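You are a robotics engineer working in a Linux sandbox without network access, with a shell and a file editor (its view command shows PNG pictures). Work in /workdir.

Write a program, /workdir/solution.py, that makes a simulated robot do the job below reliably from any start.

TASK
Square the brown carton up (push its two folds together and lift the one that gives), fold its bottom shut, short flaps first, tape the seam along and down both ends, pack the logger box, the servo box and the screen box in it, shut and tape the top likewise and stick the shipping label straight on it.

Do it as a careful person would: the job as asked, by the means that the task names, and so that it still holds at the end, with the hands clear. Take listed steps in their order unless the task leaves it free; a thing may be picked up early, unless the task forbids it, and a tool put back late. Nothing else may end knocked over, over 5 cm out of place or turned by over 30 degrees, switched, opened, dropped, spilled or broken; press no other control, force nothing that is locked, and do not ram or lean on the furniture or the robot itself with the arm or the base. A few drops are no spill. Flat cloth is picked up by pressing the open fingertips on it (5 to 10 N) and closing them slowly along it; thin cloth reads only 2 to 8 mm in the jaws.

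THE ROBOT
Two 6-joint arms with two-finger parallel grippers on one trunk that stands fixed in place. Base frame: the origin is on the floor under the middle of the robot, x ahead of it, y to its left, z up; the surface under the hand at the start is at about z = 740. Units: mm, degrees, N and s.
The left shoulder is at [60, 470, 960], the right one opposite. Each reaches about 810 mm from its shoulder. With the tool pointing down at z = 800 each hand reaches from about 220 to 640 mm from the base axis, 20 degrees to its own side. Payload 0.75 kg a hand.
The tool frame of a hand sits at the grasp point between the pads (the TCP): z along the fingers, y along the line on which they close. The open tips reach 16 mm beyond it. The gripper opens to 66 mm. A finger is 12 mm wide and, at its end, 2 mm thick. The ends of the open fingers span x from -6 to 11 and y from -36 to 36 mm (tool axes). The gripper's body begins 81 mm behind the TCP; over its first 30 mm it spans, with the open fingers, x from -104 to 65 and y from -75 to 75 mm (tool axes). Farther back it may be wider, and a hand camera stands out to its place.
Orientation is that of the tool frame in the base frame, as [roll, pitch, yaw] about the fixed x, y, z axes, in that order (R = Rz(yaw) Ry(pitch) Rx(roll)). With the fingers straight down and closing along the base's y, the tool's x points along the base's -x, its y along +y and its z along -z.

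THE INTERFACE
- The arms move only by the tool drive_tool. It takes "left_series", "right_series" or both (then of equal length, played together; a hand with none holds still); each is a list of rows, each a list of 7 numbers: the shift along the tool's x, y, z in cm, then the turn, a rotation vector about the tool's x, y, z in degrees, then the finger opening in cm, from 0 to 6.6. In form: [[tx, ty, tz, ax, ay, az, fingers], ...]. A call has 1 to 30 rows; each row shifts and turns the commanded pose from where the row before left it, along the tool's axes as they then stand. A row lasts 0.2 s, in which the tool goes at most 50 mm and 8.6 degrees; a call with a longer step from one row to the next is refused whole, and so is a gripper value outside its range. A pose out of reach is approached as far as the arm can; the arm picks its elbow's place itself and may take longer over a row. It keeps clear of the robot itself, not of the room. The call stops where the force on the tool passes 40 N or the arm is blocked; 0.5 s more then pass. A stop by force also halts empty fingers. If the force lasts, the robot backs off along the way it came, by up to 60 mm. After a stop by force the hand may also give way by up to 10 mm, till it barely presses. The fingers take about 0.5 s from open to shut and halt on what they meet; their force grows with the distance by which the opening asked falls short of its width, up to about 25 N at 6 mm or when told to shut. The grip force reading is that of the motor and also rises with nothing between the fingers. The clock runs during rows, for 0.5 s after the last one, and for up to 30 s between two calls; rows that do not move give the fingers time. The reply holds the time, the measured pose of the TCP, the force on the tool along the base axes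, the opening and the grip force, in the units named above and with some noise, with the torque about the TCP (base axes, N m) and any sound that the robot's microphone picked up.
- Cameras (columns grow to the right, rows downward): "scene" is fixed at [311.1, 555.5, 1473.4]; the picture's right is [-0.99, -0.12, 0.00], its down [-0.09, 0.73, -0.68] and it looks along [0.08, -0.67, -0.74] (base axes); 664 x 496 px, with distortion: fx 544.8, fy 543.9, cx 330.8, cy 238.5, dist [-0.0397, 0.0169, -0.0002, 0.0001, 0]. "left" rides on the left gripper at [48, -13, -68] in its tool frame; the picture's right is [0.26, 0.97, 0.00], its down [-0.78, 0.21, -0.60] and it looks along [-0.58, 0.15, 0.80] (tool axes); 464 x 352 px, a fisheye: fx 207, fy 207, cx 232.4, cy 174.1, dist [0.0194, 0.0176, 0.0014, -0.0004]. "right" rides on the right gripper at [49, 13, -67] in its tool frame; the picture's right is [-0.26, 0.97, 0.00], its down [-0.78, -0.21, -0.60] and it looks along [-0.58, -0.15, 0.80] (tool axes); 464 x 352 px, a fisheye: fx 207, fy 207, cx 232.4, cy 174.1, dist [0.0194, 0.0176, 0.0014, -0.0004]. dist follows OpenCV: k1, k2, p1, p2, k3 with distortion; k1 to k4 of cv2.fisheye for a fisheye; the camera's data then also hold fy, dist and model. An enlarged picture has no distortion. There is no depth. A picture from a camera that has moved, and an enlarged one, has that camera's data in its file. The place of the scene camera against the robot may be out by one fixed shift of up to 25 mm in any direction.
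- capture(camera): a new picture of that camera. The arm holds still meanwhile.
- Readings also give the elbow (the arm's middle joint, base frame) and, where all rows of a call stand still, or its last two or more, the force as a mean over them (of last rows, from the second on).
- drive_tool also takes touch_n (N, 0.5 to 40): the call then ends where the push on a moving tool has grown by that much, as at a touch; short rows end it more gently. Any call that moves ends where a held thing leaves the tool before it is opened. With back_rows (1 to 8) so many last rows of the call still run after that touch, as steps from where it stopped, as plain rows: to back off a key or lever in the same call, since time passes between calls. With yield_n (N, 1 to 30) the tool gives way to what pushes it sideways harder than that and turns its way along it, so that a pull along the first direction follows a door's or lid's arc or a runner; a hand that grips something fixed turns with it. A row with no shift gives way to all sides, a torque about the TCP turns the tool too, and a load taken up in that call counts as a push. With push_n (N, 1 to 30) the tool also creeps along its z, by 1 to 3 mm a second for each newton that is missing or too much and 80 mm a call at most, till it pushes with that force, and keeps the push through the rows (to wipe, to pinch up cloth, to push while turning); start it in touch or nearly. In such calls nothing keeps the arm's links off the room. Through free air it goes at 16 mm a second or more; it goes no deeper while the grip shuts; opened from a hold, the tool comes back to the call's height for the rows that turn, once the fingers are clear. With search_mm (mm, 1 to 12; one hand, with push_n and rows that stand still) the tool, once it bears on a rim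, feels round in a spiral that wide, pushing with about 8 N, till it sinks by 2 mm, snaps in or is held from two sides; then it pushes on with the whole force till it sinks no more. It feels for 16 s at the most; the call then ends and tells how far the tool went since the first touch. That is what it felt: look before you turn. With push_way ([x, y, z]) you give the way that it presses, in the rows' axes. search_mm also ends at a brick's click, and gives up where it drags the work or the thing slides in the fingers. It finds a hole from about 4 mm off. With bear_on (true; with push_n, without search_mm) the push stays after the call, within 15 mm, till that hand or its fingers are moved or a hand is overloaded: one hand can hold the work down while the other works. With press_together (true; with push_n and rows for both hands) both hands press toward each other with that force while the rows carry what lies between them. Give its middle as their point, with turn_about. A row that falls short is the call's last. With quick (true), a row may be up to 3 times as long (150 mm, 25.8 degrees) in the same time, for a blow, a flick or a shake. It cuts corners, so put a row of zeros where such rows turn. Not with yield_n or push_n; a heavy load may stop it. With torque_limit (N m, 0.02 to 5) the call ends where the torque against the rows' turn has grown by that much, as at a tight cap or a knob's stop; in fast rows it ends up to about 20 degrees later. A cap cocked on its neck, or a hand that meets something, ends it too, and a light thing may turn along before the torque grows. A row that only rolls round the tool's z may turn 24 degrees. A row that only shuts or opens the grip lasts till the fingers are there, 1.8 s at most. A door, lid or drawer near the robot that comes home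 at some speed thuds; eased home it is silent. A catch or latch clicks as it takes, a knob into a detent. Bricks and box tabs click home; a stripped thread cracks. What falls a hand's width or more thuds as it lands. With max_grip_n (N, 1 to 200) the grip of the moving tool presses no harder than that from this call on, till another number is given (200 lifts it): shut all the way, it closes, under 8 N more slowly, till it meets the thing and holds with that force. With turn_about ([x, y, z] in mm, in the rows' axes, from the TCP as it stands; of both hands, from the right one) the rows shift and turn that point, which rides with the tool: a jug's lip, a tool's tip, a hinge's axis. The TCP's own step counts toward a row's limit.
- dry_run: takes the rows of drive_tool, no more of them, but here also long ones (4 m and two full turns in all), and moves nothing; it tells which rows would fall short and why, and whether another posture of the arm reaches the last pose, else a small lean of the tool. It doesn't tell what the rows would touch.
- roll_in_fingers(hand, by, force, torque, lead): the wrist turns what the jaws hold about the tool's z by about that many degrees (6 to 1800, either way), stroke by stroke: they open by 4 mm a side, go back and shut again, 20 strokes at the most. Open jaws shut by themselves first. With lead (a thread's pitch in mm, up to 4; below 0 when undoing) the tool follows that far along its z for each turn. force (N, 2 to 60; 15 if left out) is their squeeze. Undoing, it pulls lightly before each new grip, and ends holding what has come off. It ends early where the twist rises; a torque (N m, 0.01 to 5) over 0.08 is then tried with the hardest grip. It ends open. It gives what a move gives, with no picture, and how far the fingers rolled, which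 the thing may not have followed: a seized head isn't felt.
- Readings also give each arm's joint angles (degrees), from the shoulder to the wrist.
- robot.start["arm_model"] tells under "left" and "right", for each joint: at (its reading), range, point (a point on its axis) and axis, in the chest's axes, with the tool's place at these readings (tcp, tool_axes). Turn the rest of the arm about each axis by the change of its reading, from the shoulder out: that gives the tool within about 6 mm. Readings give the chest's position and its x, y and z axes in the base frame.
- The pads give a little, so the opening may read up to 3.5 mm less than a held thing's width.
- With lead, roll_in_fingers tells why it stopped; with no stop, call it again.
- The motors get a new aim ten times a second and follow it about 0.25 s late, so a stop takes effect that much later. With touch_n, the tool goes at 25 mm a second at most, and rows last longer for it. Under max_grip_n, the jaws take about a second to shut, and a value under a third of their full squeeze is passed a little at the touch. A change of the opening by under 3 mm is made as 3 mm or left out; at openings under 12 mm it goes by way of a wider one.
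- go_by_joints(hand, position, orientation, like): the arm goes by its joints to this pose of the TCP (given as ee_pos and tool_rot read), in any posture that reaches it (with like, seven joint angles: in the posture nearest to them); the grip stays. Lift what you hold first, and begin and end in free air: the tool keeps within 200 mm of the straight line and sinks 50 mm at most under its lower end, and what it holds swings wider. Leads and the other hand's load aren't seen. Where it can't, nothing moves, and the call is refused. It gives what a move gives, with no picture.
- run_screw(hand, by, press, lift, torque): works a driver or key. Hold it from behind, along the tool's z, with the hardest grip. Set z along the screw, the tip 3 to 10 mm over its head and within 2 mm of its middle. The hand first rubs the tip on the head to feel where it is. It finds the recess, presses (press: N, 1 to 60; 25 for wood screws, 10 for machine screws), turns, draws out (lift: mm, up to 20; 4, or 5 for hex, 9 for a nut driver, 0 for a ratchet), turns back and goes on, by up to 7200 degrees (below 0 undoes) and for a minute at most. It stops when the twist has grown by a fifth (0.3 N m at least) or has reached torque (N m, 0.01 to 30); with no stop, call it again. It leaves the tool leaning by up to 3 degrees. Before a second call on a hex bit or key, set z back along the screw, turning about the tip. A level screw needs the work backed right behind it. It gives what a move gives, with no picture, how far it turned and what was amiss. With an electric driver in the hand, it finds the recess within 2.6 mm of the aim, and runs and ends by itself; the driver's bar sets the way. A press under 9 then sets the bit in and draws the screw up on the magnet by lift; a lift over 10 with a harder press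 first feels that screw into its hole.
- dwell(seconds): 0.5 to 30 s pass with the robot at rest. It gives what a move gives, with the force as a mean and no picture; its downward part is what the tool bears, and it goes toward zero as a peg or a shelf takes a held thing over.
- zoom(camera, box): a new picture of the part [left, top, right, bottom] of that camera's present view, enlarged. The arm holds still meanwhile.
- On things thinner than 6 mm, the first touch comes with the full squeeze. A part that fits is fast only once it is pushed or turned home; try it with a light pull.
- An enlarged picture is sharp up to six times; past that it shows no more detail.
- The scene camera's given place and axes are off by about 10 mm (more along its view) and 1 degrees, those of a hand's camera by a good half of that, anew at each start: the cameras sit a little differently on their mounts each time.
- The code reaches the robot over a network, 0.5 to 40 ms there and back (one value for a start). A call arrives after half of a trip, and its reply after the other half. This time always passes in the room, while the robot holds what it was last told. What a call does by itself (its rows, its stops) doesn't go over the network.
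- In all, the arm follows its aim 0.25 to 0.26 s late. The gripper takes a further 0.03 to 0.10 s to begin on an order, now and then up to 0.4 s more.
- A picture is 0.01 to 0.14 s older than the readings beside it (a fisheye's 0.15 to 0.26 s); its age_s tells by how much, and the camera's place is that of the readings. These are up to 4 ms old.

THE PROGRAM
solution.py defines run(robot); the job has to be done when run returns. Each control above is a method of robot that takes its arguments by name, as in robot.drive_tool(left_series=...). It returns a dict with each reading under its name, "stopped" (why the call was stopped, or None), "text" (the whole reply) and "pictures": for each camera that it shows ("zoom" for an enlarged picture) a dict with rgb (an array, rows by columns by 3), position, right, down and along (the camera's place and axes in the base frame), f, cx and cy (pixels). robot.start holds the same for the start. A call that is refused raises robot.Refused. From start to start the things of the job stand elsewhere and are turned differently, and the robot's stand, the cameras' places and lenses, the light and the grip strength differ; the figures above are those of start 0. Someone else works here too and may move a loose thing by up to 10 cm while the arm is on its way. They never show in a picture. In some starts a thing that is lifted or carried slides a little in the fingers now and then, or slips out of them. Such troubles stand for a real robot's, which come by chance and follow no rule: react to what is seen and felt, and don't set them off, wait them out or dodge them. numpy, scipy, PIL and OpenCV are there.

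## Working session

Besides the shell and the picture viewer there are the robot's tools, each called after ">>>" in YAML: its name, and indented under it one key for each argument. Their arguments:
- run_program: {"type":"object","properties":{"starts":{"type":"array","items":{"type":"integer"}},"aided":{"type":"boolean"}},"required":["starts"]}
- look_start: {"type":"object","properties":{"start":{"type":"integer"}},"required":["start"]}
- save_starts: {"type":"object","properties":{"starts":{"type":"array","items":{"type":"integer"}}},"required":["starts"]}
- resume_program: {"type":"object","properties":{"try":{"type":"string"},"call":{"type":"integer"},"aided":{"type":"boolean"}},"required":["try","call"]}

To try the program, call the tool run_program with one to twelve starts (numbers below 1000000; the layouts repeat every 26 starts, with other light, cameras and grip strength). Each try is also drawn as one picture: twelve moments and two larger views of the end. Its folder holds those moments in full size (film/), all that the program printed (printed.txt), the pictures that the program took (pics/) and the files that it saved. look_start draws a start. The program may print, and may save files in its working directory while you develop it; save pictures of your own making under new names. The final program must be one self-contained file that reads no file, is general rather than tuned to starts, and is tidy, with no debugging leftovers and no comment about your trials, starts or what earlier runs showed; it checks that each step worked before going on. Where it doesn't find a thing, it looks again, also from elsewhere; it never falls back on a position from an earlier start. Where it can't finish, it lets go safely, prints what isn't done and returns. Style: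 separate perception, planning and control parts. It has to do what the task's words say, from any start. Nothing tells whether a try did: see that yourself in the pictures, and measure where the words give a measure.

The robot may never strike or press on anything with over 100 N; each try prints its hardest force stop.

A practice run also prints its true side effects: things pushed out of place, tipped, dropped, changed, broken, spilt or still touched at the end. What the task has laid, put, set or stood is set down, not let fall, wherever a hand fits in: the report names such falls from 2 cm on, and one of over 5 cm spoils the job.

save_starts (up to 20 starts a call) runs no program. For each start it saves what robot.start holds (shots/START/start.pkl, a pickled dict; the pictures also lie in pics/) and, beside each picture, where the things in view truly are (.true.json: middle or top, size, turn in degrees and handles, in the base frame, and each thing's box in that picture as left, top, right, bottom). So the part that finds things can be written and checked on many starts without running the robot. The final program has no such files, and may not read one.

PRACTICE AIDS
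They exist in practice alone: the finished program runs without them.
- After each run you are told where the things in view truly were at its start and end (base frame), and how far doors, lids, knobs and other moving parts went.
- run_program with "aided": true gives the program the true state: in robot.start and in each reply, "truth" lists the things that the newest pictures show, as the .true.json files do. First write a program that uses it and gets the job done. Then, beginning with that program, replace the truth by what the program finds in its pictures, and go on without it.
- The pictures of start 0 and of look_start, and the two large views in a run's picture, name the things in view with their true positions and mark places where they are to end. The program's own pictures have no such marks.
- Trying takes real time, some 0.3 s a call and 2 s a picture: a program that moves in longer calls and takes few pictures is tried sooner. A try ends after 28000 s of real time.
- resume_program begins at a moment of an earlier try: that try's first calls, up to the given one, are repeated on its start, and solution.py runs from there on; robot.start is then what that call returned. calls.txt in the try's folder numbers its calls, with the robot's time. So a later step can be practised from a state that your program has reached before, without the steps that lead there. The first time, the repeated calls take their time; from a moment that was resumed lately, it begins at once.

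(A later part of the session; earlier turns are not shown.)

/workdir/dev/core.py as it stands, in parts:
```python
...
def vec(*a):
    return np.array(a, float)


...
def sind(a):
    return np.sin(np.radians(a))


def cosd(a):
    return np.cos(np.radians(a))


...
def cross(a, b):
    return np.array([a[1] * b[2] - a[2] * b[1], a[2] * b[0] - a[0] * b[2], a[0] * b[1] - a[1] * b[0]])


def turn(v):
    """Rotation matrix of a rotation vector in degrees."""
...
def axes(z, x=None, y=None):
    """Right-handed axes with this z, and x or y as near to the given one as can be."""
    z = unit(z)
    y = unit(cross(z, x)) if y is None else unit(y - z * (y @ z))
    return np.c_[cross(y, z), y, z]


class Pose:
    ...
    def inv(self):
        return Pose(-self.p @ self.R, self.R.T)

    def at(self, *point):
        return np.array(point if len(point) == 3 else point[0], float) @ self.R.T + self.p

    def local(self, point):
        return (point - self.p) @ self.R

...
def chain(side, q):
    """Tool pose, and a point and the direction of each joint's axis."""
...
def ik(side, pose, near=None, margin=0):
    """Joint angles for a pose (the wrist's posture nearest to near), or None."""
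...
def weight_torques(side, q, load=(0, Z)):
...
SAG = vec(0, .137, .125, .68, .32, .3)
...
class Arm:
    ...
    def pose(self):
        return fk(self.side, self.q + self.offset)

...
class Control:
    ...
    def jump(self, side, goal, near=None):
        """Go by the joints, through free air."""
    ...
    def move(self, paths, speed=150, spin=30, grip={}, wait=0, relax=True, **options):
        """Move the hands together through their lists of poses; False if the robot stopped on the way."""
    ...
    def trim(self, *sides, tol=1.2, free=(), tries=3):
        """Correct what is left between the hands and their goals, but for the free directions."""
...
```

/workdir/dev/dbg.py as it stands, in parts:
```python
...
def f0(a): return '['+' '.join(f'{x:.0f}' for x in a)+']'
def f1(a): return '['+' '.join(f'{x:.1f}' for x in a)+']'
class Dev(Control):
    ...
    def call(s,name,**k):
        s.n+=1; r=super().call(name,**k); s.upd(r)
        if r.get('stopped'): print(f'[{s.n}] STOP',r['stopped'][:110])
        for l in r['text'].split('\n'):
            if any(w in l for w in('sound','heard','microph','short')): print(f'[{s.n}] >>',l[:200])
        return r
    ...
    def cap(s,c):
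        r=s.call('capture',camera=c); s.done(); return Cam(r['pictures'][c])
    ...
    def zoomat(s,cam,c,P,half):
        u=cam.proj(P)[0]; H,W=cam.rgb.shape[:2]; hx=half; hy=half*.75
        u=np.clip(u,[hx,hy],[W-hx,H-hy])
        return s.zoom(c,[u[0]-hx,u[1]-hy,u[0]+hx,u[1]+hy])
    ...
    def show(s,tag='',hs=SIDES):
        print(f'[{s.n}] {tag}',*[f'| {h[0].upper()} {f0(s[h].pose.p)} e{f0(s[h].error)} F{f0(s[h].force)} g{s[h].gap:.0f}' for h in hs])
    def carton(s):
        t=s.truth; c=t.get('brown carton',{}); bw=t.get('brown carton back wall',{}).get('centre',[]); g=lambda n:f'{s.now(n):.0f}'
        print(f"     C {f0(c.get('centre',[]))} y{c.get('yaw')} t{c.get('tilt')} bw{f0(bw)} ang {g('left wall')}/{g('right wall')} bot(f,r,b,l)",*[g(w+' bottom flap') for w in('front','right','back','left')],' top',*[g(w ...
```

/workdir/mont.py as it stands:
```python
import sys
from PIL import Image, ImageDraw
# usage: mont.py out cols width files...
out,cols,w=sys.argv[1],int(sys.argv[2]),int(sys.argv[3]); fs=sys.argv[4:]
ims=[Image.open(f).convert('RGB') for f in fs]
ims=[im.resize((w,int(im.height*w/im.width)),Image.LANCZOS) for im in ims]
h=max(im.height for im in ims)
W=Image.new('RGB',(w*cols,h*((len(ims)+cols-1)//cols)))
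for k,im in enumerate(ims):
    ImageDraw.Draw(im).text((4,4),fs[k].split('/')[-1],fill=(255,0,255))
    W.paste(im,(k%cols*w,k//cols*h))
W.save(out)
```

>>> run_program:
  starts: [0]
  aided: true

```text
start 0: the program ran to its end; ended at 69 s after 49 calls; force stops 0; side effects: parcel right is still touched; parcel back is still touched; parcel left is still touched; picture: runs/017_start0/film.png
truly, at the start (base frame, mm): brown carton middle [324.0, -44.0, 742.0], turned -94.0 degrees; logger box middle [542.0, 143.0, 760.0], turned -27.0 degrees; brown carton inside top [284.0, -41.0, 818.0], turned -94.0 degrees; servo box middle [605.0, -196.0, 757.0], turned 141.0 degrees; screen box middle [520.0, -31.0, 755.0], turned 75.0 degrees; shipping label middle [539.0, -321.0, 815.0], turned -87.0 degrees; brown carton back top flap middle [396.0, -200.0, 751.0], turned to 0.0 degrees (shut 90.0, open 0.0); brown carton back wall middle [312.0, -194.0, 751.0], turned to 178.0 degrees (shut 90.0, open 0.0); brown carton back bottom flap middle [229.0, -187.0, 751.0], turned to 0.0 degrees (shut 90.0, open 0.0); brown carton front top flap middle [407.0, -51.0, 742.0], turned to 0.0 degrees (shut 90.0, open 0.0); label feeder middle [565.0, -320.0, 777.0], turned -87.0 degrees; brown carton left top flap middle [406.0, -15.0, 748.0], turned to 0.0 degrees (shut 90.0, open 0.0); brown carton left wall middle [327.0, -9.0, 748.0], turned to 2.0 degrees (shut 90.0, open 0.0); brown carton front bottom flap middle [240.0, -38.0, 742.0], turned to 0.0 degrees (shut 90.0, open 0.0); brown carton left bottom flap middle [247.0, -3.0, 748.0], turned to 0.0 degrees (shut 90.0, open 0.0); red tape gun middle [458.0, -501.0, 769.0], turned 3.0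 degrees
truly, at the end (base frame, mm): brown carton middle [334.0, -32.0, 745.0], turned -94.0 degrees; logger box middle [542.0, 143.0, 760.0], turned -27.0 degrees; brown carton inside top [296.0, -29.0, 823.0], turned -94.0 degrees; servo box middle [605.0, -196.0, 757.0], turned 141.0 degrees; screen box middle [520.0, -31.0, 755.0], turned 75.0 degrees; shipping label middle [539.0, -321.0, 815.0], turned -87.0 degrees; brown carton left wall middle [342.0, 72.0, 821.0], turned to 83.6 degrees (shut 90.0, open 0.0); brown carton right wall middle [328.0, -151.0, 823.0], turned to 83.6 degrees (shut 90.0, open 0.0); brown carton left top flap middle [422.0, 67.0, 819.0], turned to 0.0 degrees (shut 90.0, open 0.0); brown carton left bottom flap middle [263.0, 77.0, 823.0], turned to 0.0 degrees (shut 90.0, open 0.0); brown carton right bottom flap middle [248.0, -146.0, 824.0], turned to -0.0 degrees (shut 90.0, open 0.0); brown carton right top flap middle [408.0, -156.0, 821.0], turned to -0.0 degrees (shut 90.0, open 0.0); brown carton back wall middle [336.0, -47.0, 898.0], turned to 96.4 degrees (shut 90.0, open 0.0); brown carton back bottom flap middle [253.0, -42.0, 900.0], turned to 0.0 degrees (shut 90.0, open 0.0); brown carton front top flap middle [418.0, -38.0, 744.0], turned to 0.0 degrees (shut 90.0, open 0.0); brown carton front bottom flap middle [250.0, -27.0, 747.0], turned to 0.2 degrees (shut 90.0, open 0.0)
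truly, parts that move: brown carton back top flap turns from 90 (shut) to 0 (open) degrees: 0 at the start, 0 to 0 on the way, 0 at the end; brown carton back wall turns from 90 (shut) to 0 (open) degrees: 178 at the start, 85 to 178 on the way, 96.4 at the end; brown carton back bottom flap turns from 90 (shut) to 0 (open) degrees: 0 at the start, 0 to 0 on the way, 0 at the end; brown carton front top flap turns from 90 (shut) to 0 (open) degrees: 0 at the start, 0 to 0 on the way, 0 at the end; brown carton left top flap turns from 90 (shut) to 0 (open) degrees: 0 at the start, 0 to 0 on the way, 0 at the end; brown carton left wall turns from 90 (shut) to 0 (open) degrees: 2 at the start, 2 to 95 on the way, 83.6 at the end; brown carton front bottom flap turns from 90 (shut) to 0 (open) degrees: 0 at the start, 0 to 0.2 on the way, 0.2 at the end; brown carton left bottom flap turns from 90 (shut) to 0 (open) degrees: 0 at the start, 0 to 0 on the way, 0 at the end
[8] down | L [335 81 752] e[2 -2 3 -1 -0 0] F[2 -1 -1] g0 | R [300 -329 752] e[-2 1 3 1 0 0] F[-3 -9 15] g0
tip on table 1.3585760196011734 0.9463876287901485
2/4,z-0.3,u1:2.0 2/5,z0.1,u1:2.0 2/4,z-0.6,u1:2.0 6/-5,z-0.2,u1:2.0 9/-0,z-0.1,u1:2.0 11/-3,z-0.2,u1:2.1 12/-4,z0.0,u2:2.1 14/-6,z0.0,u1:2.0 17/-8,z-0.0,u1:2.0 24/-12,z-0.0,u1:2.0 25/-12,z-0.1,u1:2.0 26/-13,z-0.1,u1:2.0 30/-14,z-0.1,u1:2.0
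[25] pushed | L [338 89 751] e[6 21 3 0 -1 3] F[7 13 0] g0 | R [307 -306 759] e[2 -27 -1 -2 -1 -5] F[2 -31 -0] g0
26/-14,z-0.1,u1:2.3 27/-15,z-0.6,u1:3.3 25/-15,z-0.8,u1:4.4 26/-15,z-0.5,u1:5.7 25/-16,z-0.2,u1:7.2 23/-14,z-0.6,u2:8.6 23/-14,z-0.5,u1:9.8 22/-14,z0.2,u1:11.3
[33] lifted | L [338 90 751] e[6 22 3 0 -1 4] F[5 14 2] g0 | R [308 -303 783] e[2 -23 -0 -1 -0 -4] F[5 -23 -7] g0
     C [330 -34 742] y-95.0 t0 bw[317 -181 775] ang 11/nan bot(f,r,b,l) 0 nan 0 0  top -0 nan 0 0
15 5/1,z-0.2,u1:8.9 [-3 -5 -8] [3 -6 -2 -0 0 -1]
25 9/-1,z-0.4,u1:8.8 [0 -9 -8] [4 -11 -2 -1 0 -1]
35 7/-1,z-1.2,u2:32.2 [-1 -7 -7] [4 -6 -1 -0 0 -1]
45 9/-2,z-0.5,u2:41.6 [-3 -9 -3] [5 -7 -1 -0 -0 -1]
55 10/-2,z-0.3,u2:52.2 [-3 -9 1] [5 -6 3 -0 -0 -1]
65 8/-2,z-0.5,u3:62.7 [-4 -8 3] [6 -5 5 0 -0 -1]
75 10/-1,z0.3,u2:73.8 [-8 -10 13] [7 -2 7 1 -1 -1]
85 8/-1,z0.4,u2:84.4 [-6 -7 13] [7 -0 9 1 -0 -1]
95 4/-2,z1.2,u1:95.0 [-3 -4 10] [8 3 10 1 -0 -1]
     C [337 -29 743] y-95.0 t1 bw[338 -18 897] ang 95/nan bot(f,r,b,l) 0 nan 0 0  top 0 nan 0 0
     C [337 -29 743] y-95.0 t1 bw[336 -47 897] ang 84/nan bot(f,r,b,l) 0 nan 0 0  top 0 nan 0 0
     C [337 -29 743] y-95.0 t1 bw[336 -47 898] ang 84/nan bot(f,r,b,l) 0 nan 0 0  top 0 nan 0 0
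     C [334 -32 745] y-94.0 t1 bw[336 -47 898] ang 84/nan bot(f,r,b,l) 0 nan 0 0  top 0 nan 0 0
```

```bash
cd /workdir && python3 mont.py tmp/m.png 2 664 runs/017_start0/pics/04*_scene.png | tail -1; ls runs/017_start0/pics; cd dev; cat > id3.py <<'EOF'
from dbg import *
np.set_printoptions(precision=3)
K=pickle.load(open('../runs/017_start0/K.pkl','rb'))
E=[];T=[]
for h,q,qc,F,M in K:
    t,p,a=chain(h,q); tau=np.cross(a,(t.p-p)/1000)@F+a@M
    E.append(q-qc-SAG*weight_torques(h,q));T.append(tau)
E,T=np.array(E),np.array(T)
for j in range(6):
    for s in (0,1):
        M=np.c_[T[s::2,j],np.ones(len(T)//2)]; c=np.linalg.lstsq(M,E[s::2,j],rcond=None)[0]; print(j,s,c,(M@c-E[s::2,j]).std().round(2),T[s::2,j].std().round(2))
EOF
python3 id3.py
```

```text
000_left.json
000_left.png
000_right.json
000_right.png
000_scene.json
000_scene.png
008_scene.json
008_scene.png
039_scene.json
039_scene.png
051_scene.json
051_scene.png
055_scene.json
055_scene.png
058_scene.json
058_scene.png
0 0 [0.779 0.596] 0.34 1.91
0 1 [ 0.726 -0.469] 0.29 2.63
1 0 [0.004 0.201] 0.14 0.82
1 1 [0.321 0.162] 0.24 1.99
2 0 [ 0.123 -0.073] 0.17 1.47
2 1 [ 0.194 -0.006] 0.14 1.47
3 0 [ 1.151 -0.483] 0.61 0.35
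3 1 [ 0.425 -0.009] 0.39 0.53
4 0 [0.112 0.08 ] 0.1 0.54
4 1 [0.261 0.293] 0.16 2.09
5 0 [-2.395  0.048] 0.42 0.05
5 1 [ 3.989 -0.317] 0.51 0.09Traceback (most recent call last):
  File "/workdir/mont.py", line 5, in <module>
    ims=[Image.open(f).convert('RGB') for f in fs]
         ~~~~~~~~~~^^^
    fp = builtins.open(filename, "rb")
FileNotFoundError: [Errno 2] No such file or directory: 'runs/017_start0/pics/04*_scene.png'
```

View /workdir/tmp/m.png

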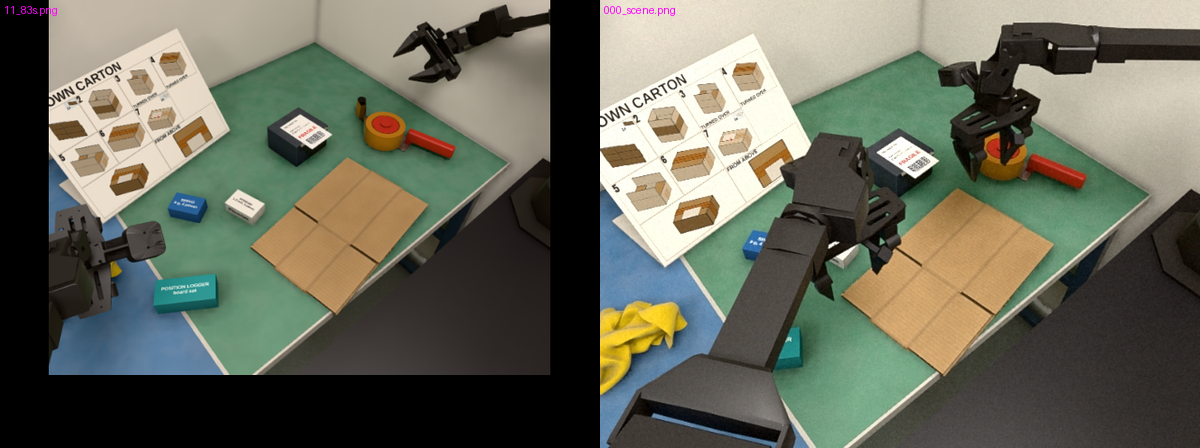

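```bash
cd /workdir && python3 mont.py tmp/m.png 2 664 runs/017_start0/pics/05[18]_scene.png
```

```text
(no output)
```

View /workdir/tmp/m.png

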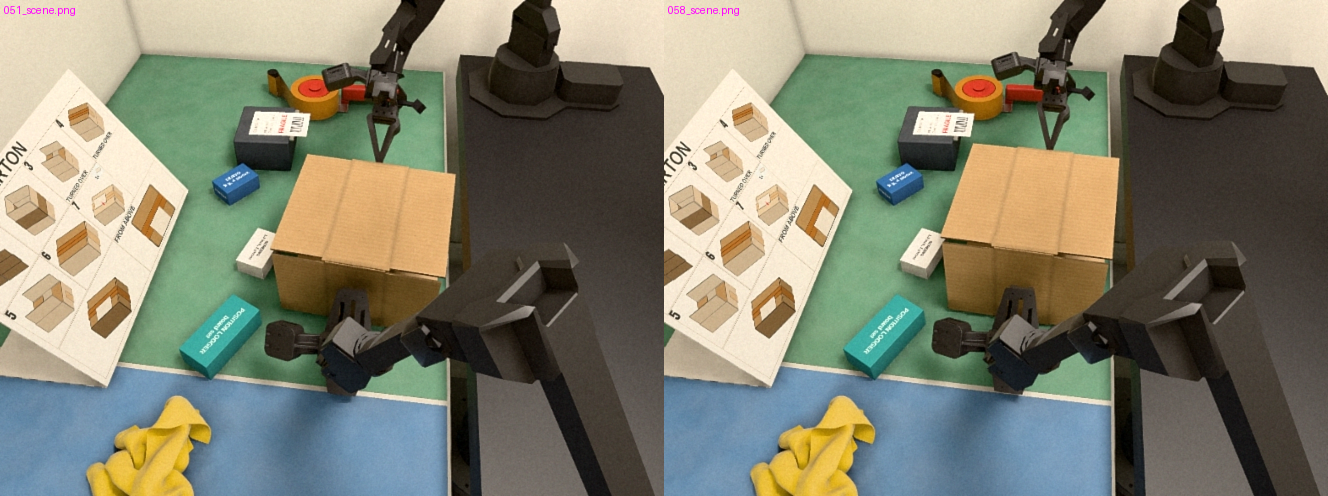

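```bash
cd /workdir && tail -12 runs/017_start0/calls.txt; cat > solution.py <<'EOF'
import sys; sys.path.insert(0,'/workdir/dev')
from dbg import *
def run(robot):
    c=Dev(robot,0); L,R=c['left'],c['right']; u,v=c.mem['u'],c.mem['v']
    tip=lambda p,Rm:Pose(p-Rm[:,2]*16,Rm)
    now=lambda: c.now('left wall')
    RR=R.goal.R; RL=L.goal.R
    c.cap('scene'); th=now(); pv=vec(*c.T('brown carton back wall')['pivot']); H=pv-150*(u*cosd(th)+Z*sind(th)); print(H)
    arc=lambda th,r: tip(H+r*(u*cosd(th)+Z*sind(th)),RR)
    c.move(dict(right=[arc(95,158)]),speed=20); c.carton()
    c.move(dict(right=[arc(t,158) for t in (85,75,65)]+[arc(60,190)]),speed=30); c.carton()
    c.call('dwell',seconds=10); c.carton(); c.cap('scene')
    for top in (100,105,110,115,120):
        c.move(dict(right=[arc(55,165),arc(55,140)]+[arc(t,140) for t in np.arange(60,top+1,5)]),speed=40); c.show(top); c.carton()
        c.move(dict(right=[arc(t,140) for t in np.arange(top,54,-5)]),speed=40); c.carton()
    c.cap('scene')
EOF
```

```text
38 36.2 s drive_tool
39 37.5 s drive_tool
40 38.8 s drive_tool
41 40.1 s drive_tool
42 41.5 s drive_tool
43 42.9 s drive_tool
44 42.9 s capture
45 44.8 s drive_tool
46 48.3 s dwell
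47 48.3 s capture
48 68.8 s dwell
49 68.8 s capture
```

>>> resume_program:
  try: "017_start0"
  call: 48
  aided: true

```text
start 0: the program ran to its end; ended at 151 s after 19 calls; force stops 0; side effects: parcel left is still touched; picture: runs/018_start0/film.png
truly, at the start (base frame, mm): brown carton middle [324.0, -44.0, 742.0], turned -94.0 degrees; logger box middle [542.0, 143.0, 760.0], turned -27.0 degrees; brown carton inside top [284.0, -41.0, 818.0], turned -94.0 degrees; servo box middle [605.0, -196.0, 757.0], turned 141.0 degrees; screen box middle [520.0, -31.0, 755.0], turned 75.0 degrees; shipping label middle [539.0, -321.0, 815.0], turned -87.0 degrees; brown carton back top flap middle [396.0, -200.0, 751.0], turned to 0.0 degrees (shut 90.0, open 0.0); brown carton back wall middle [312.0, -194.0, 751.0], turned to 178.0 degrees (shut 90.0, open 0.0); brown carton back bottom flap middle [229.0, -187.0, 751.0], turned to 0.0 degrees (shut 90.0, open 0.0); brown carton front top flap middle [407.0, -51.0, 742.0], turned to 0.0 degrees (shut 90.0, open 0.0); label feeder middle [565.0, -320.0, 777.0], turned -87.0 degrees; brown carton left top flap middle [406.0, -15.0, 748.0], turned to 0.0 degrees (shut 90.0, open 0.0); brown carton left wall middle [327.0, -9.0, 748.0], turned to 2.0 degrees (shut 90.0, open 0.0); brown carton front bottom flap middle [240.0, -38.0, 742.0], turned to 0.0 degrees (shut 90.0, open 0.0); brown carton left bottom flap middle [247.0, -3.0, 748.0], turned to 0.0 degrees (shut 90.0, open 0.0); red tape gun middle [458.0, -501.0, 769.0], turned 3.0 degrees
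truly, at the end (base frame, mm): brown carton middle [336.0, -33.0, 742.0], turned -92.0 degrees; logger box middle [542.0, 143.0, 760.0], turned -27.0 degrees; brown carton inside top [297.0, -32.0, 818.0], turned -92.0 degrees; servo box middle [605.0, -196.0, 757.0], turned 141.0 degrees; screen box middle [520.0, -31.0, 755.0], turned 75.0 degrees; shipping label middle [539.0, -321.0, 815.0], turned -87.0 degrees; brown carton left wall middle [338.0, 18.0, 791.0], turned to 37.2 degrees (shut 90.0, open 0.0); brown carton back wall middle [331.0, -153.0, 836.0], turned to 142.8 degrees (shut 90.0, open 0.0); brown carton right wall middle [329.0, -204.0, 788.0], turned to 37.2 degrees (shut 90.0, open 0.0); brown carton left top flap middle [418.0, 15.0, 791.0], turned to 0.0 degrees (shut 90.0, open 0.0); brown carton left bottom flap middle [259.0, 21.0, 791.0], turned to 0.0 degrees (shut 90.0, open 0.0); brown carton right bottom flap middle [249.0, -201.0, 787.0], turned to -0.0 degrees (shut 90.0, open 0.0); brown carton back bottom flap middle [248.0, -149.0, 836.0], turned to 0.0 degrees (shut 90.0, open 0.0); brown carton back top flap middle [415.0, -156.0, 836.0], turned to 0.0 degrees (shut 90.0, open 0.0); brown carton front top flap middle [420.0, -37.0, 742.0], turned to 0.2 degrees (shut 90.0, open 0.0); brown carton front bottom flap middle [252.0, -30.0, 742.0], turned to 0.2 degrees (shut 90.0, open 0.0)
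truly, parts that move: brown carton back top flap turns from 90 (shut) to 0 (open) degrees: 0 at the start, 0 to 0 on the way, 0 at the end; brown carton back wall turns from 90 (shut) to 0 (open) degrees: 178 at the start, 85 to 178 on the way, 142.8 at the end; brown carton back bottom flap turns from 90 (shut) to 0 (open) degrees: 0 at the start, 0 to 0 on the way, 0 at the end; brown carton front top flap turns from 90 (shut) to 0 (open) degrees: 0 at the start, 0 to 0.2 on the way, 0.2 at the end; brown carton left top flap turns from 90 (shut) to 0 (open) degrees: 0 at the start, 0 to 0 on the way, 0 at the end; brown carton left wall turns from 90 (shut) to 0 (open) degrees: 2 at the start, 2 to 95 on the way, 37.2 at the end; brown carton front bottom flap turns from 90 (shut) to 0 (open) degrees: 0 at the start, 0 to 0.2 on the way, 0.2 at the end; brown carton left bottom flap turns from 90 (shut) to 0 (open) degrees: 0 at the start, 0 to 0 on the way, 0 at the end
resumed; match 0.02 call 49
[ 330.3 -140.3  747.9]
     C [338 -32 747] y-92.0 t2 bw[342 -18 900] ang 94/nan bot(f,r,b,l) 0 nan 0 0  top 0 nan 0 0
     C [336 -33 742] y-92.0 t0 bw[331 -152 837] ang 37/nan bot(f,r,b,l) 0 nan 0 0  top 0 nan 0 0
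     C [336 -33 742] y-92.0 t0 bw[331 -152 837] ang 37/nan bot(f,r,b,l) 0 nan 0 0  top 0 nan 0 0
[55] 100 | L [340 91 752] e[2 2 4 -0 -1 1] F[0 0 -1] g0 | R [331 -128 896] e[-0 -0 -0 -0 -0 -0] F[0 1 0] g0
     C [336 -33 742] y-92.0 t0 bw[331 -152 837] ang 37/nan bot(f,r,b,l) 0 nan 0 0  top 0 nan 0 0
     C [336 -33 742] y-92.0 t0 bw[331 -152 837] ang 37/nan bot(f,r,b,l) 0 nan 0 0  top 0 nan 0 0
[57] 105 | L [340 91 753] e[2 1 4 -0 -1 1] F[1 0 -0] g0 | R [333 -116 893] e[0 -0 -1 -0 -0 -0] F[1 0 0] g0
     C [336 -33 742] y-92.0 t0 bw[331 -152 837] ang 37/nan bot(f,r,b,l) 0 nan 0 0  top 0 nan 0 0
     C [336 -33 742] y-92.0 t0 bw[331 -152 837] ang 37/nan bot(f,r,b,l) 0 nan 0 0  top 0 nan 0 0
[60] 110 | L [340 91 753] e[2 1 5 -0 -1 1] F[-0 0 -1] g0 | R [333 -104 889] e[0 0 -1 -0 -0 -0] F[1 1 -1] g0
     C [336 -33 742] y-92.0 t0 bw[331 -152 837] ang 37/nan bot(f,r,b,l) 0 nan 0 0  top 0 nan 0 0
     C [336 -33 742] y-92.0 t0 bw[331 -152 836] ang 37/nan bot(f,r,b,l) 0 nan 0 0  top 0 nan 0 0
[63] 115 | L [340 91 753] e[2 1 5 -0 -1 1] F[0 -1 0] g0 | R [334 -94 885] e[-1 -1 -0 -0 0 -0] F[-1 -2 -2] g0
     C [336 -33 742] y-92.0 t0 bw[331 -152 836] ang 37/nan bot(f,r,b,l) 0 nan 0 0  top 0 nan 0 0
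     C [336 -33 742] y-92.0 t0 bw[331 -153 836] ang 37/nan bot(f,r,b,l) 0 nan 0 0  top 0 nan 0 0
[66] 120 | L [340 91 753] e[2 1 5 -0 -1 1] F[-1 0 -0] g0 | R [334 -83 879] e[-0 -0 -1 0 0 -0] F[-2 -2 0] g0
     C [336 -33 742] y-92.0 t0 bw[331 -153 836] ang 37/nan bot(f,r,b,l) 0 nan 0 0  top 0 nan 0 0
     C [336 -33 742] y-92.0 t0 bw[331 -153 836] ang 37/nan bot(f,r,b,l) 0 nan 0 0  top 0 nan 0 0
```

```bash
cd /workdir
cat >> dev/dbg.py <<'EOF'
    def gun(s,tag=''):
        t=s.truth['red tape gun']; P=s['right'].pose
        print(f"     gun {tag} c{f0(t['centre'])} y{t['yaw']} t{t['tilt']} in hand: c{f0(P.local(vec(*t['centre'])))} h{f0(P.local(vec(*t['handles'][0])))}")
EOF
cat > solution.py <<'EOF'
import sys; sys.path.insert(0,'/workdir/dev')
from dbg import *
def run(robot):
    c=Dev(robot,0); L,R=c['left'],c['right']
    t=c.T('red tape gun'); G=Pose(t['centre'],turn(Z*t['yaw']))
    H=Pose((-42,-17,-4),axes(-Z,y=Y)); c.mem['H']=H
    c.jump('left',Pose((330,300,1000),axes(-Z,y=Y)))
    c.jump('right',G@H+Z*120); c.move(dict(right=G@H+Z*50),grip=dict(right=44)); c.trim('right')
    c.move(dict(right=G@H),speed=50); c.trim('right'); c.show('at',['right']); c.cap('right')
    c.move(dict(right=None),grip=dict(right=0),wait=4); c.show('shut',['right']); print(R.squeeze); c.cap('scene'); c.gun(); f=R.force; m=R.moment
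    c.move(dict(right=R.goal+Z*150),speed=50); c.show('up',['right']); print(R.moment*100,m*100); sc=c.cap('scene'); c.gun(); c.zoomat(sc,'scene',R.pose.p,90); c.cap('right')
    G2=Pose((430,-150,1000),np.c_[-Z,X,-Y]); P=G2@H; print(ik('right',P))
    c.move(dict(right=[R.goal+Z*100,P]),speed=100); c.show('upright',['right']); print(R.moment*100); sc=c.cap('scene'); c.gun(); c.zoomat(sc,'scene',G2.p,150); c.cap('right')
    c.jump('left',Pose((420,10,900),axes(-Y,x=Z))); lc=c.cap('left'); c.zoomat(lc,'left',G2.at(135,-35,0),70); c.gun()
EOF
```

```text
(no output)
```

>>> run_program:
  starts: [0]
  aided: true

```text
start 0: the program ran to its end; ended at 23 s after 19 calls; force stops 0; side effects: parcel gun is still touched; picture: runs/019_start0/film.png
truly, at the start (base frame, mm): brown carton middle [324.0, -44.0, 742.0], turned -94.0 degrees; logger box middle [542.0, 143.0, 760.0], turned -27.0 degrees; brown carton inside top [284.0, -41.0, 818.0], turned -94.0 degrees; servo box middle [605.0, -196.0, 757.0], turned 141.0 degrees; screen box middle [520.0, -31.0, 755.0], turned 75.0 degrees; shipping label middle [539.0, -321.0, 815.0], turned -87.0 degrees; brown carton back top flap middle [396.0, -200.0, 751.0], turned to 0.0 degrees (shut 90.0, open 0.0); brown carton back wall middle [312.0, -194.0, 751.0], turned to 178.0 degrees (shut 90.0, open 0.0); brown carton back bottom flap middle [229.0, -187.0, 751.0], turned to 0.0 degrees (shut 90.0, open 0.0); brown carton front top flap middle [407.0, -51.0, 742.0], turned to 0.0 degrees (shut 90.0, open 0.0); label feeder middle [565.0, -320.0, 777.0], turned -87.0 degrees; brown carton left top flap middle [406.0, -15.0, 748.0], turned to 0.0 degrees (shut 90.0, open 0.0); brown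 carton left wall middle [327.0, -9.0, 748.0], turned to 2.0 degrees (shut 90.0, open 0.0); brown carton front bottom flap middle [240.0, -38.0, 742.0], turned to 0.0 degrees (shut 90.0, open 0.0); brown carton left bottom flap middle [247.0, -3.0, 748.0], turned to 0.0 degrees (shut 90.0, open 0.0); red tape gun middle [458.0, -501.0, 769.0], turned 3.0 degrees
truly, at the end (base frame, mm): logger box middle [542.0, 143.0, 760.0], turned -27.0 degrees; brown carton inside top [284.0, -41.0, 818.0], turned -94.0 degrees; servo box middle [605.0, -196.0, 757.0], turned 141.0 degrees; screen box middle [520.0, -31.0, 755.0], turned 75.0 degrees; shipping label middle [539.0, -321.0, 815.0], turned -87.0 degrees; red tape gun middle [434.0, -122.0, 993.0], turned 91.0 degrees; brown carton left top flap middle [406.0, -15.0, 748.0], turned to 0.0 degrees (shut 90.0, open 0.0); brown carton front top flap middle [407.0, -51.0, 742.0], turned to 0.0 degrees (shut 90.0, open 0.0); brown carton left wall middle [327.0, -9.0, 748.0], turned to 2.0 degrees (shut 90.0, open 0.0); brown carton left bottom flap middle [247.0, -3.0, 748.0], turned to 0.0 degrees (shut 90.0, open 0.0); brown carton front bottom flap middle [240.0, -38.0, 742.0], turned to 0.0 degrees (shut 90.0, open 0.0); brown carton back top flap middle [396.0, -200.0, 751.0], turned to 0.0 degrees (shut 90.0, open 0.0); brown carton back wall middle [312.0, -194.0, 751.0], turned to 178.0 degrees (shut 90.0, open 0.0); brown carton back bottom flap middle [229.0, -187.0, 751.0], turned to 0.0 degrees (shut 90.0, open 0.0); label feeder middle [565.0, -320.0, 777.0], turned -87.0 degrees; carton leaflet middle [792.0, 33.0, 873.0], turned -89.0 degrees
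truly, parts that move: brown carton back top flap turns from 90 (shut) to 0 (open) degrees: 0 at the start, 0 to 0 on the way, 0 at the end; brown carton back wall turns from 90 (shut) to 0 (open) degrees: 178 at the start, 178 to 178 on the way, 178 at the end; brown carton back bottom flap turns from 90 (shut) to 0 (open) degrees: 0 at the start, 0 to 0 on the way, 0 at the end; brown carton front top flap turns from 90 (shut) to 0 (open) degrees: 0 at the start, 0 to 0 on the way, 0 at the end; brown carton left top flap turns from 90 (shut) to 0 (open) degrees: 0 at the start, 0 to 0 on the way, 0 at the end; brown carton left wall turns from 90 (shut) to 0 (open) degrees: 2 at the start, 2 to 2 on the way, 2 at the end; brown carton front bottom flap turns from 90 (shut) to 0 (open) degrees: 0 at the start, 0 to 0 on the way, 0 at the end; brown carton left bottom flap turns from 90 (shut) to 0 (open) degrees: 0 at the start, 0 to 0 on the way, 0 at the end
[5] at | R [416 -520 764] e[-1 0 -1 0 0 0] F[-1 0 -3] g44
[7] shut | R [416 -521 765] e[-1 -1 -0 -0 0 0] F[-4 1 1] g22
24.6
     gun  c[458 -501 769] y3.0 t0 in hand: c[-43 18 -4] h[50 1 -4]
[9] up | R [416 -521 910] e[-1 -1 -5 -0 1 -0] F[8 -3 -5] g22
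[-10.  24.  -3.] [-14. -34. -12.]
     gun  c[460 -500 886] y4.0 t37 in hand: c[-45 19 23] h[30 0 -32]
[ 19.4  16.2 112.9 102.5  75.1  49.2]
[13] upright | R [412 -145 1035] e[-1 1 -7 -1 1 0] F[2 1 -5] g22
[-24.   7.  -5.]
     gun  c[434 -122 993] y91.0 t126 in hand: c[-41 22 24] h[33 4 -32]
     gun  c[434 -122 993] y91.0 t126 in hand: c[-42 22 24] h[33 4 -32]
```

```bash
cd /workdir && ls runs/019_start0/pics/*.png; python3 mont.py tmp/m.png 3 600 $(ls runs/019_start0/pics/*.png | tail -n +4 | grep -v scene)
```

```text
runs/019_start0/pics/000_left.png
runs/019_start0/pics/000_right.png
runs/019_start0/pics/000_scene.png
runs/019_start0/pics/007_right.png
runs/019_start0/pics/009_scene.png
runs/019_start0/pics/011_scene.png
runs/019_start0/pics/012_zoom.png
runs/019_start0/pics/013_right.png
runs/019_start0/pics/016_scene.png
runs/019_start0/pics/017_zoom.png
runs/019_start0/pics/018_right.png
runs/019_start0/pics/020_left.png
runs/019_start0/pics/021_zoom.png
```

View /workdir/tmp/m.png

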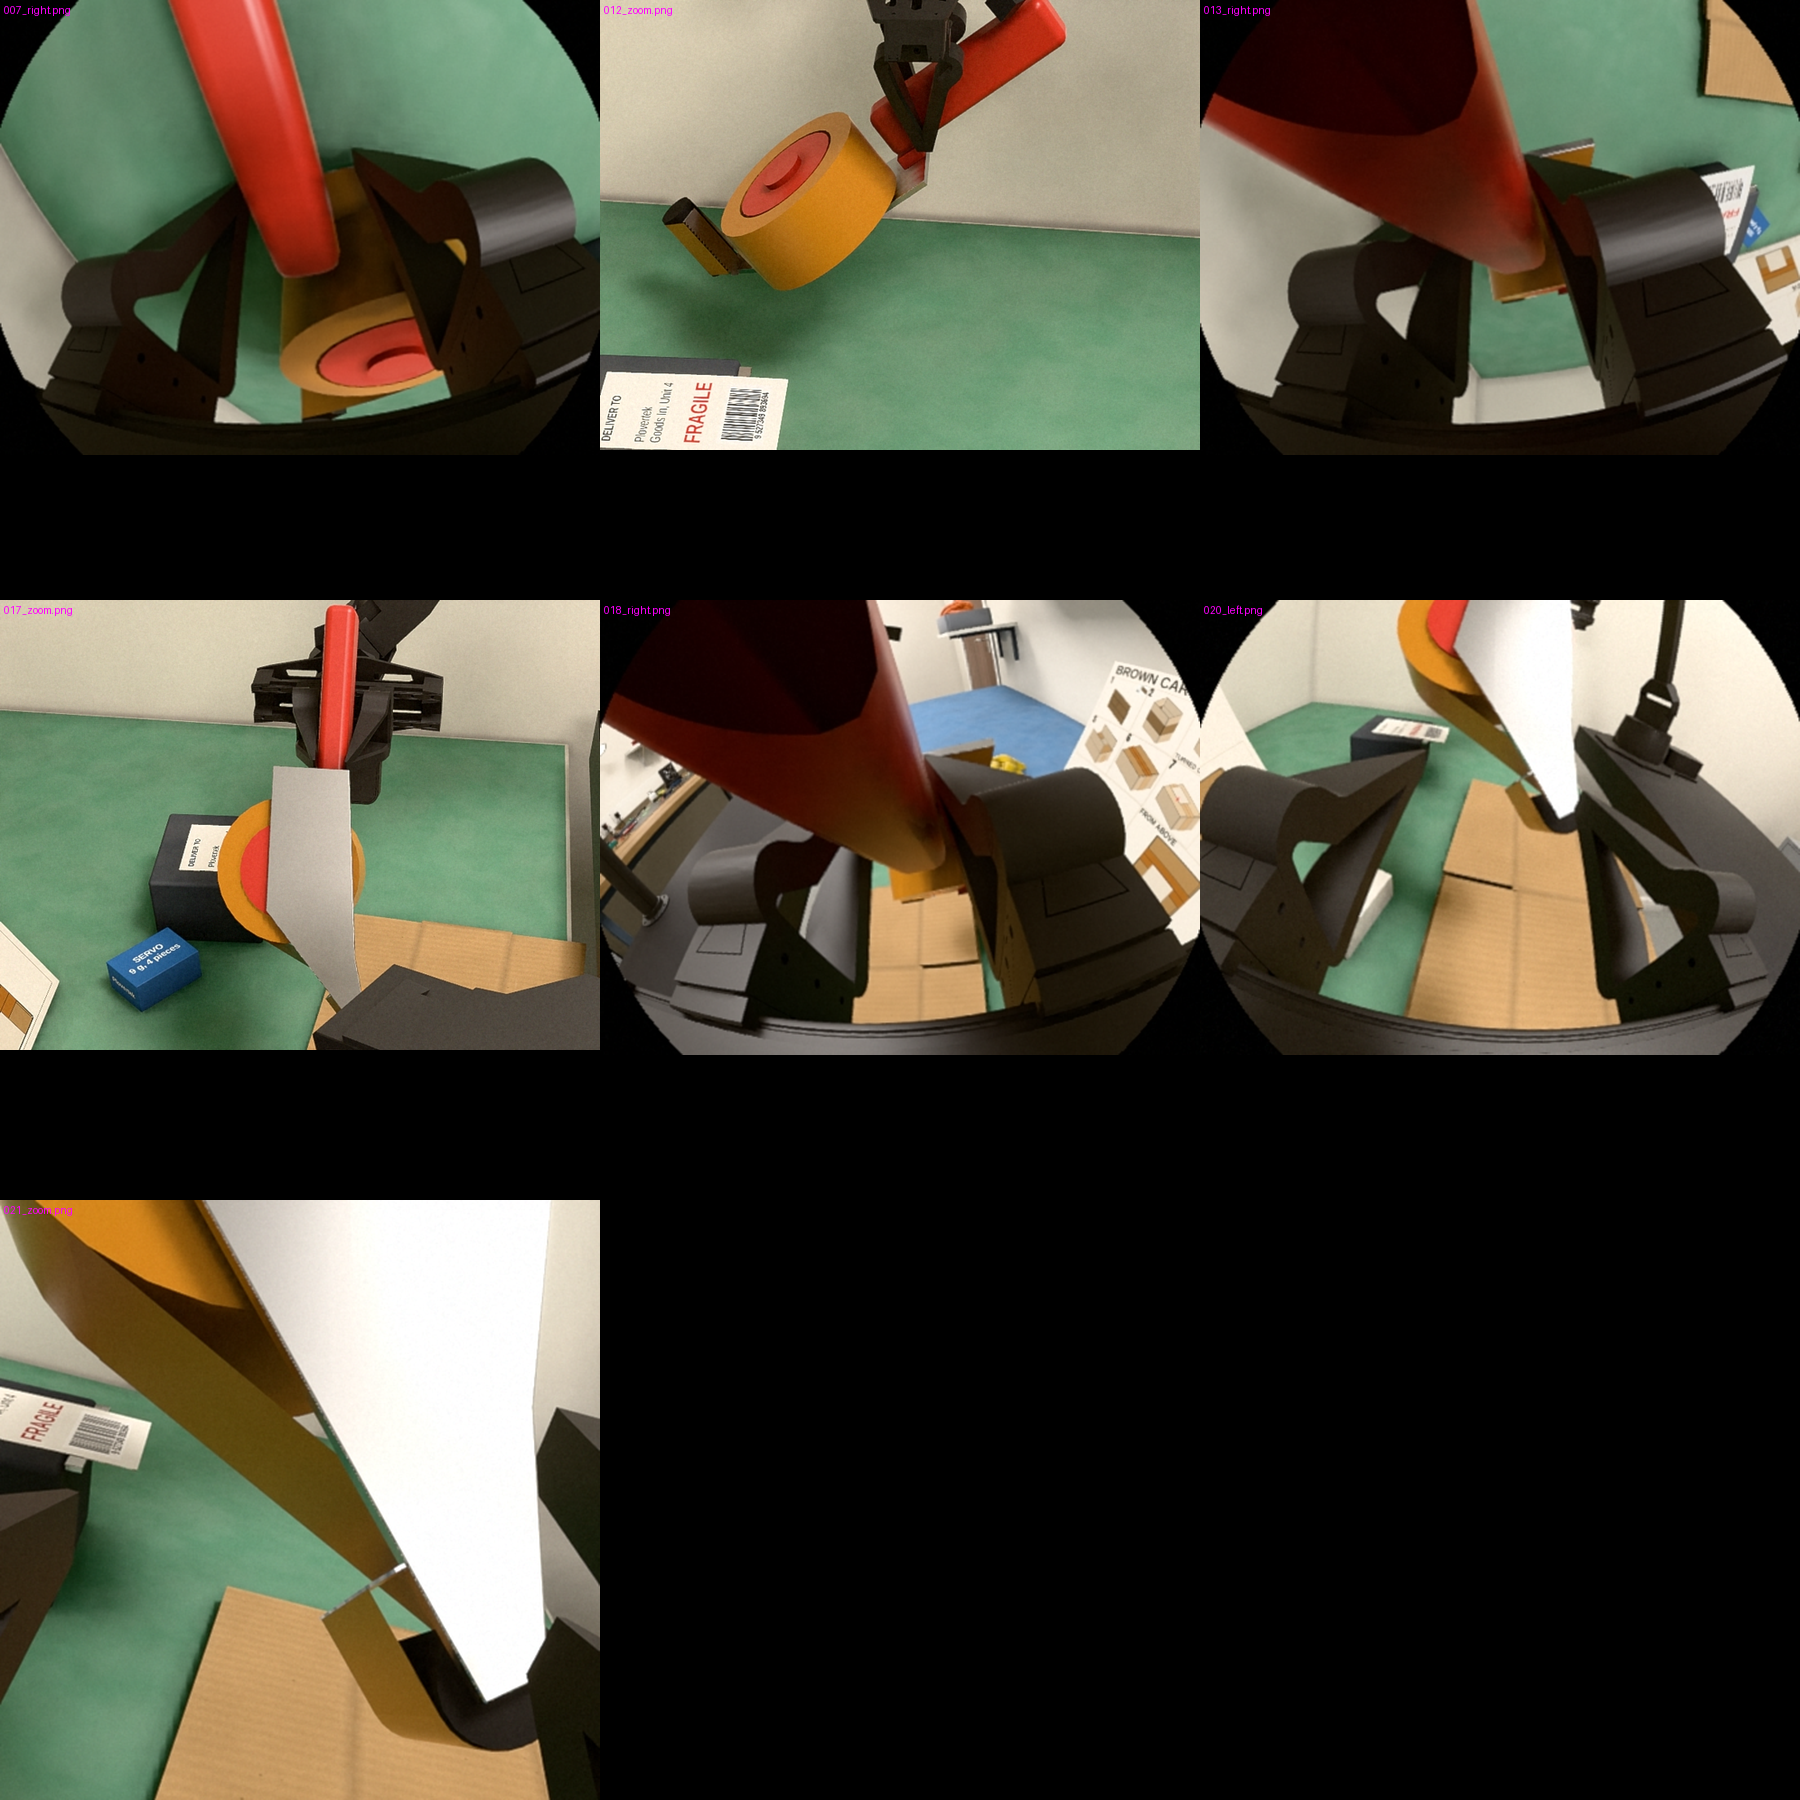

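```bash
cd /workdir
cat > solution.py <<'EOF'
import sys; sys.path.insert(0,'/workdir/dev')
from dbg import *
def run(robot):
    c=Dev(robot,0); L,R=c['left'],c['right']
    c.jump('left',Pose((330,300,1000),axes(-Z,y=Y)))
    I=Pose((-42,20,24),np.c_[vec(-cosd(36.5),0,sind(36.5)),Y,vec(-sind(36.5),0,-cosd(36.5))]); c.mem['I']=I
    R.load=(.33,I.at(25,-5,0))
    def hand(p,lean=0): return Pose(p,turn(-Y*lean)@np.c_[-Z,X,-Y])@Pose((142,-51,0)).inv()@I.inv()
    def sh(t):
        G=R.pose@I; print(f"[{c.n}] {t} roller{f0(G.at(142,-51,0))} e{f1(R.error)} F{f0(R.force)} M{f0(R.moment*100)} g{R.gap}",end=''); c.gun()
    def pic(half=70):
        sc=c.cap('scene'); c.zoomat(sc,'scene',(R.pose@I).at(120,-20,0),half)
    c.move(dict(right=[hand((480,-180,900)),hand((470,-180,780))]),speed=100); pic(); sh('above'); c.trim('right')
    for z in (760,752,746,740):
        c.move(dict(right=hand((470,-180,z))),speed=30); sh(z)
    pic()
    for x in (460,450):
        c.move(dict(right=hand((x,-180,740))),speed=30); sh(x)
    pic()
    for z in (755,770,790,820):
        c.move(dict(right=hand((450,-180,z))),speed=30); sh(z)
    pic()
EOF
```

```text
(no output)
```

>>> resume_program:
  try: "019_start0"
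  call: 16
  aided: true

```text
start 0: the program ran to its end; ended at 43 s after 23 calls; force stops 0; side effects: parcel gun is still touched; picture: runs/020_start0/film.png
truly, at the start (base frame, mm): brown carton middle [324.0, -44.0, 742.0], turned -94.0 degrees; logger box middle [542.0, 143.0, 760.0], turned -27.0 degrees; brown carton inside top [284.0, -41.0, 818.0], turned -94.0 degrees; servo box middle [605.0, -196.0, 757.0], turned 141.0 degrees; screen box middle [520.0, -31.0, 755.0], turned 75.0 degrees; shipping label middle [539.0, -321.0, 815.0], turned -87.0 degrees; brown carton back top flap middle [396.0, -200.0, 751.0], turned to 0.0 degrees (shut 90.0, open 0.0); brown carton back wall middle [312.0, -194.0, 751.0], turned to 178.0 degrees (shut 90.0, open 0.0); brown carton back bottom flap middle [229.0, -187.0, 751.0], turned to 0.0 degrees (shut 90.0, open 0.0); brown carton front top flap middle [407.0, -51.0, 742.0], turned to 0.0 degrees (shut 90.0, open 0.0); label feeder middle [565.0, -320.0, 777.0], turned -87.0 degrees; brown carton left top flap middle [406.0, -15.0, 748.0], turned to 0.0 degrees (shut 90.0, open 0.0); brown carton left wall middle [327.0, -9.0, 748.0], turned to 2.0 degrees (shut 90.0, open 0.0); brown carton front bottom flap middle [240.0, -38.0, 742.0], turned to 0.0 degrees (shut 90.0, open 0.0); brown carton left bottom flap middle [247.0, -3.0, 748.0], turned to 0.0 degrees (shut 90.0, open 0.0); red tape gun middle [458.0, -501.0, 769.0], turned 3.0 degrees
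truly, at the end (base frame, mm): logger box middle [542.0, 143.0, 760.0], turned -27.0 degrees; brown carton inside top [284.0, -41.0, 818.0], turned -94.0 degrees; servo box middle [605.0, -196.0, 757.0], turned 141.0 degrees; screen box middle [520.0, -31.0, 755.0], turned 75.0 degrees; shipping label middle [539.0, -321.0, 815.0], turned -87.0 degrees; red tape gun middle [502.0, -181.0, 964.0], turned -91.0 degrees; brown carton back top flap middle [396.0, -200.0, 751.0], turned to 0.0 degrees (shut 90.0, open 0.0); label feeder middle [565.0, -320.0, 777.0], turned -87.0 degrees; brown carton front top flap middle [407.0, -51.0, 742.0], turned to 0.0 degrees (shut 90.0, open 0.0); brown carton back wall middle [312.0, -194.0, 751.0], turned to 178.0 degrees (shut 90.0, open 0.0); brown carton left top flap middle [406.0, -15.0, 748.0], turned to 0.0 degrees (shut 90.0, open 0.0); yellow cloth middle [577.0, 343.0, 763.0], its own corners [[670.0, 352.0, 741.0], [631.0, 289.0, 741.0], [522.0, 301.0, 741.0], [547.0, 438.0, 750.0]], 22% lying open; brown carton left wall middle [327.0, -9.0, 748.0], turned to 2.0 degrees (shut 90.0, open 0.0); brown carton back bottom flap middle [229.0, -187.0, 751.0], turned to 0.0 degrees (shut 90.0, open 0.0); brown carton front bottom flap middle [240.0, -38.0, 742.0], turned to 0.0 degrees (shut 90.0, open 0.0); brown carton left bottom flap middle [247.0, -3.0, 748.0], turned to 0.0 degrees (shut 90.0, open 0.0)
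truly, parts that move: brown carton back top flap turns from 90 (shut) to 0 (open) degrees: 0 at the start, 0 to 0 on the way, 0 at the end; brown carton back wall turns from 90 (shut) to 0 (open) degrees: 178 at the start, 178 to 178 on the way, 178 at the end; brown carton back bottom flap turns from 90 (shut) to 0 (open) degrees: 0 at the start, 0 to 0 on the way, 0 at the end; brown carton front top flap turns from 90 (shut) to 0 (open) degrees: 0 at the start, 0 to 0 on the way, 0 at the end; brown carton left top flap turns from 90 (shut) to 0 (open) degrees: 0 at the start, 0 to 0 on the way, 0 at the end; brown carton left wall turns from 90 (shut) to 0 (open) degrees: 2 at the start, 2 to 2 on the way, 2 at the end; brown carton front bottom flap turns from 90 (shut) to 0 (open) degrees: 0 at the start, 0 to 0 on the way, 0 at the end; brown carton left bottom flap turns from 90 (shut) to 0 (open) degrees: 0 at the start, 0 to 0 on the way, 0 at the end
resumed; match 0.17 call 16
[20] above roller[467 -182 775] e[0.2 -1.1 -5.9 -0.2 0.9 -0.2] F[2 1 -6] M[9 12 -1] g21.9     gun  c[522 -181 917] y159.0 t90 in hand: c[-41 22 24] h[33 3 -32]
[24] 760 roller[470 -180 760] e[-0.9 -0.2 -0.0 0.1 -0.1 -0.0] F[1 0 -7] M[2 6 -12] g21.9     gun  c[522 -179 903] y45.0 t90 in hand: c[-41 22 24] h[34 4 -32]
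[25] 752 roller[471 -180 753] e[0.1 0.3 0.6 0.0 -0.2 0.1] F[7 2 -4] M[6 15 9] g21.9     gun  c[523 -179 895] y40.0 t90 in hand: c[-41 22 24] h[34 4 -32]
[26] 746 roller[472 -178 751] e[1.1 0.0 5.3 0.5 -0.3 -0.4] F[-0 1 -4] M[5 0 -29] g21.9     gun  c[524 -179 894] y53.0 t91 in hand: c[-41 22 24] h[34 3 -31]
[27] 740 roller[473 -176 751] e[2.4 0.0 11.1 1.1 -0.1 -0.9] F[4 1 1] M[13 35 -2] g21.9     gun  c[525 -179 894] y74.0 t91 in hand: c[-41 22 24] h[34 4 -31]
[30] 460 roller[466 -178 751] e[3.4 -1.6 11.2 0.9 -0.7 -0.6] F[5 1 1] M[1 20 -5] g21.9     gun  c[516 -181 894] y7.0 t90 in hand: c[-41 21 24] h[34 3 -31]
[31] 450 roller[456 -178 751] e[3.6 -0.8 11.2 0.7 -0.8 -0.8] F[5 1 1] M[-9 33 26] g21.9     gun  c[506 -181 894] y-11.0 t90 in hand: c[-42 21 23] h[34 4 -31]
[34] 755 roller[451 -181 756] e[0.6 -1.2 1.0 -0.1 -0.2 -0.0] F[6 2 -5] M[-3 19 23] g21.9     gun  c[503 -182 899] y-77.0 t89 in hand: c[-42 21 23] h[34 4 -31]
[35] 770 roller[449 -181 771] e[-0.7 -1.4 1.0 -0.0 -0.0 -0.2] F[-1 -1 -5] M[6 19 11] g21.9     gun  c[502 -182 914] y-89.0 t89 in hand: c[-41 22 23] h[34 4 -31]
[36] 790 roller[452 -181 791] e[0.7 -0.9 1.6 -0.0 -0.3 0.0] F[5 1 -5] M[15 16 0] g21.9     gun  c[503 -181 935] y-73.0 t89 in hand: c[-41 21 23] h[34 4 -31]
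[37] 820 roller[450 -180 821] e[-0.1 -0.7 1.0 0.0 -0.0 -0.1] F[2 -0 -6] M[7 23 23] g21.9     gun  c[502 -181 964] y-91.0 t89 in hand: c[-41 21 23] h[35 4 -32]
```

```bash
cd /workdir && python3 mont.py tmp/m.png 2 600 runs/020_start0/pics/*zoom.png
```

```text
(no output)
```

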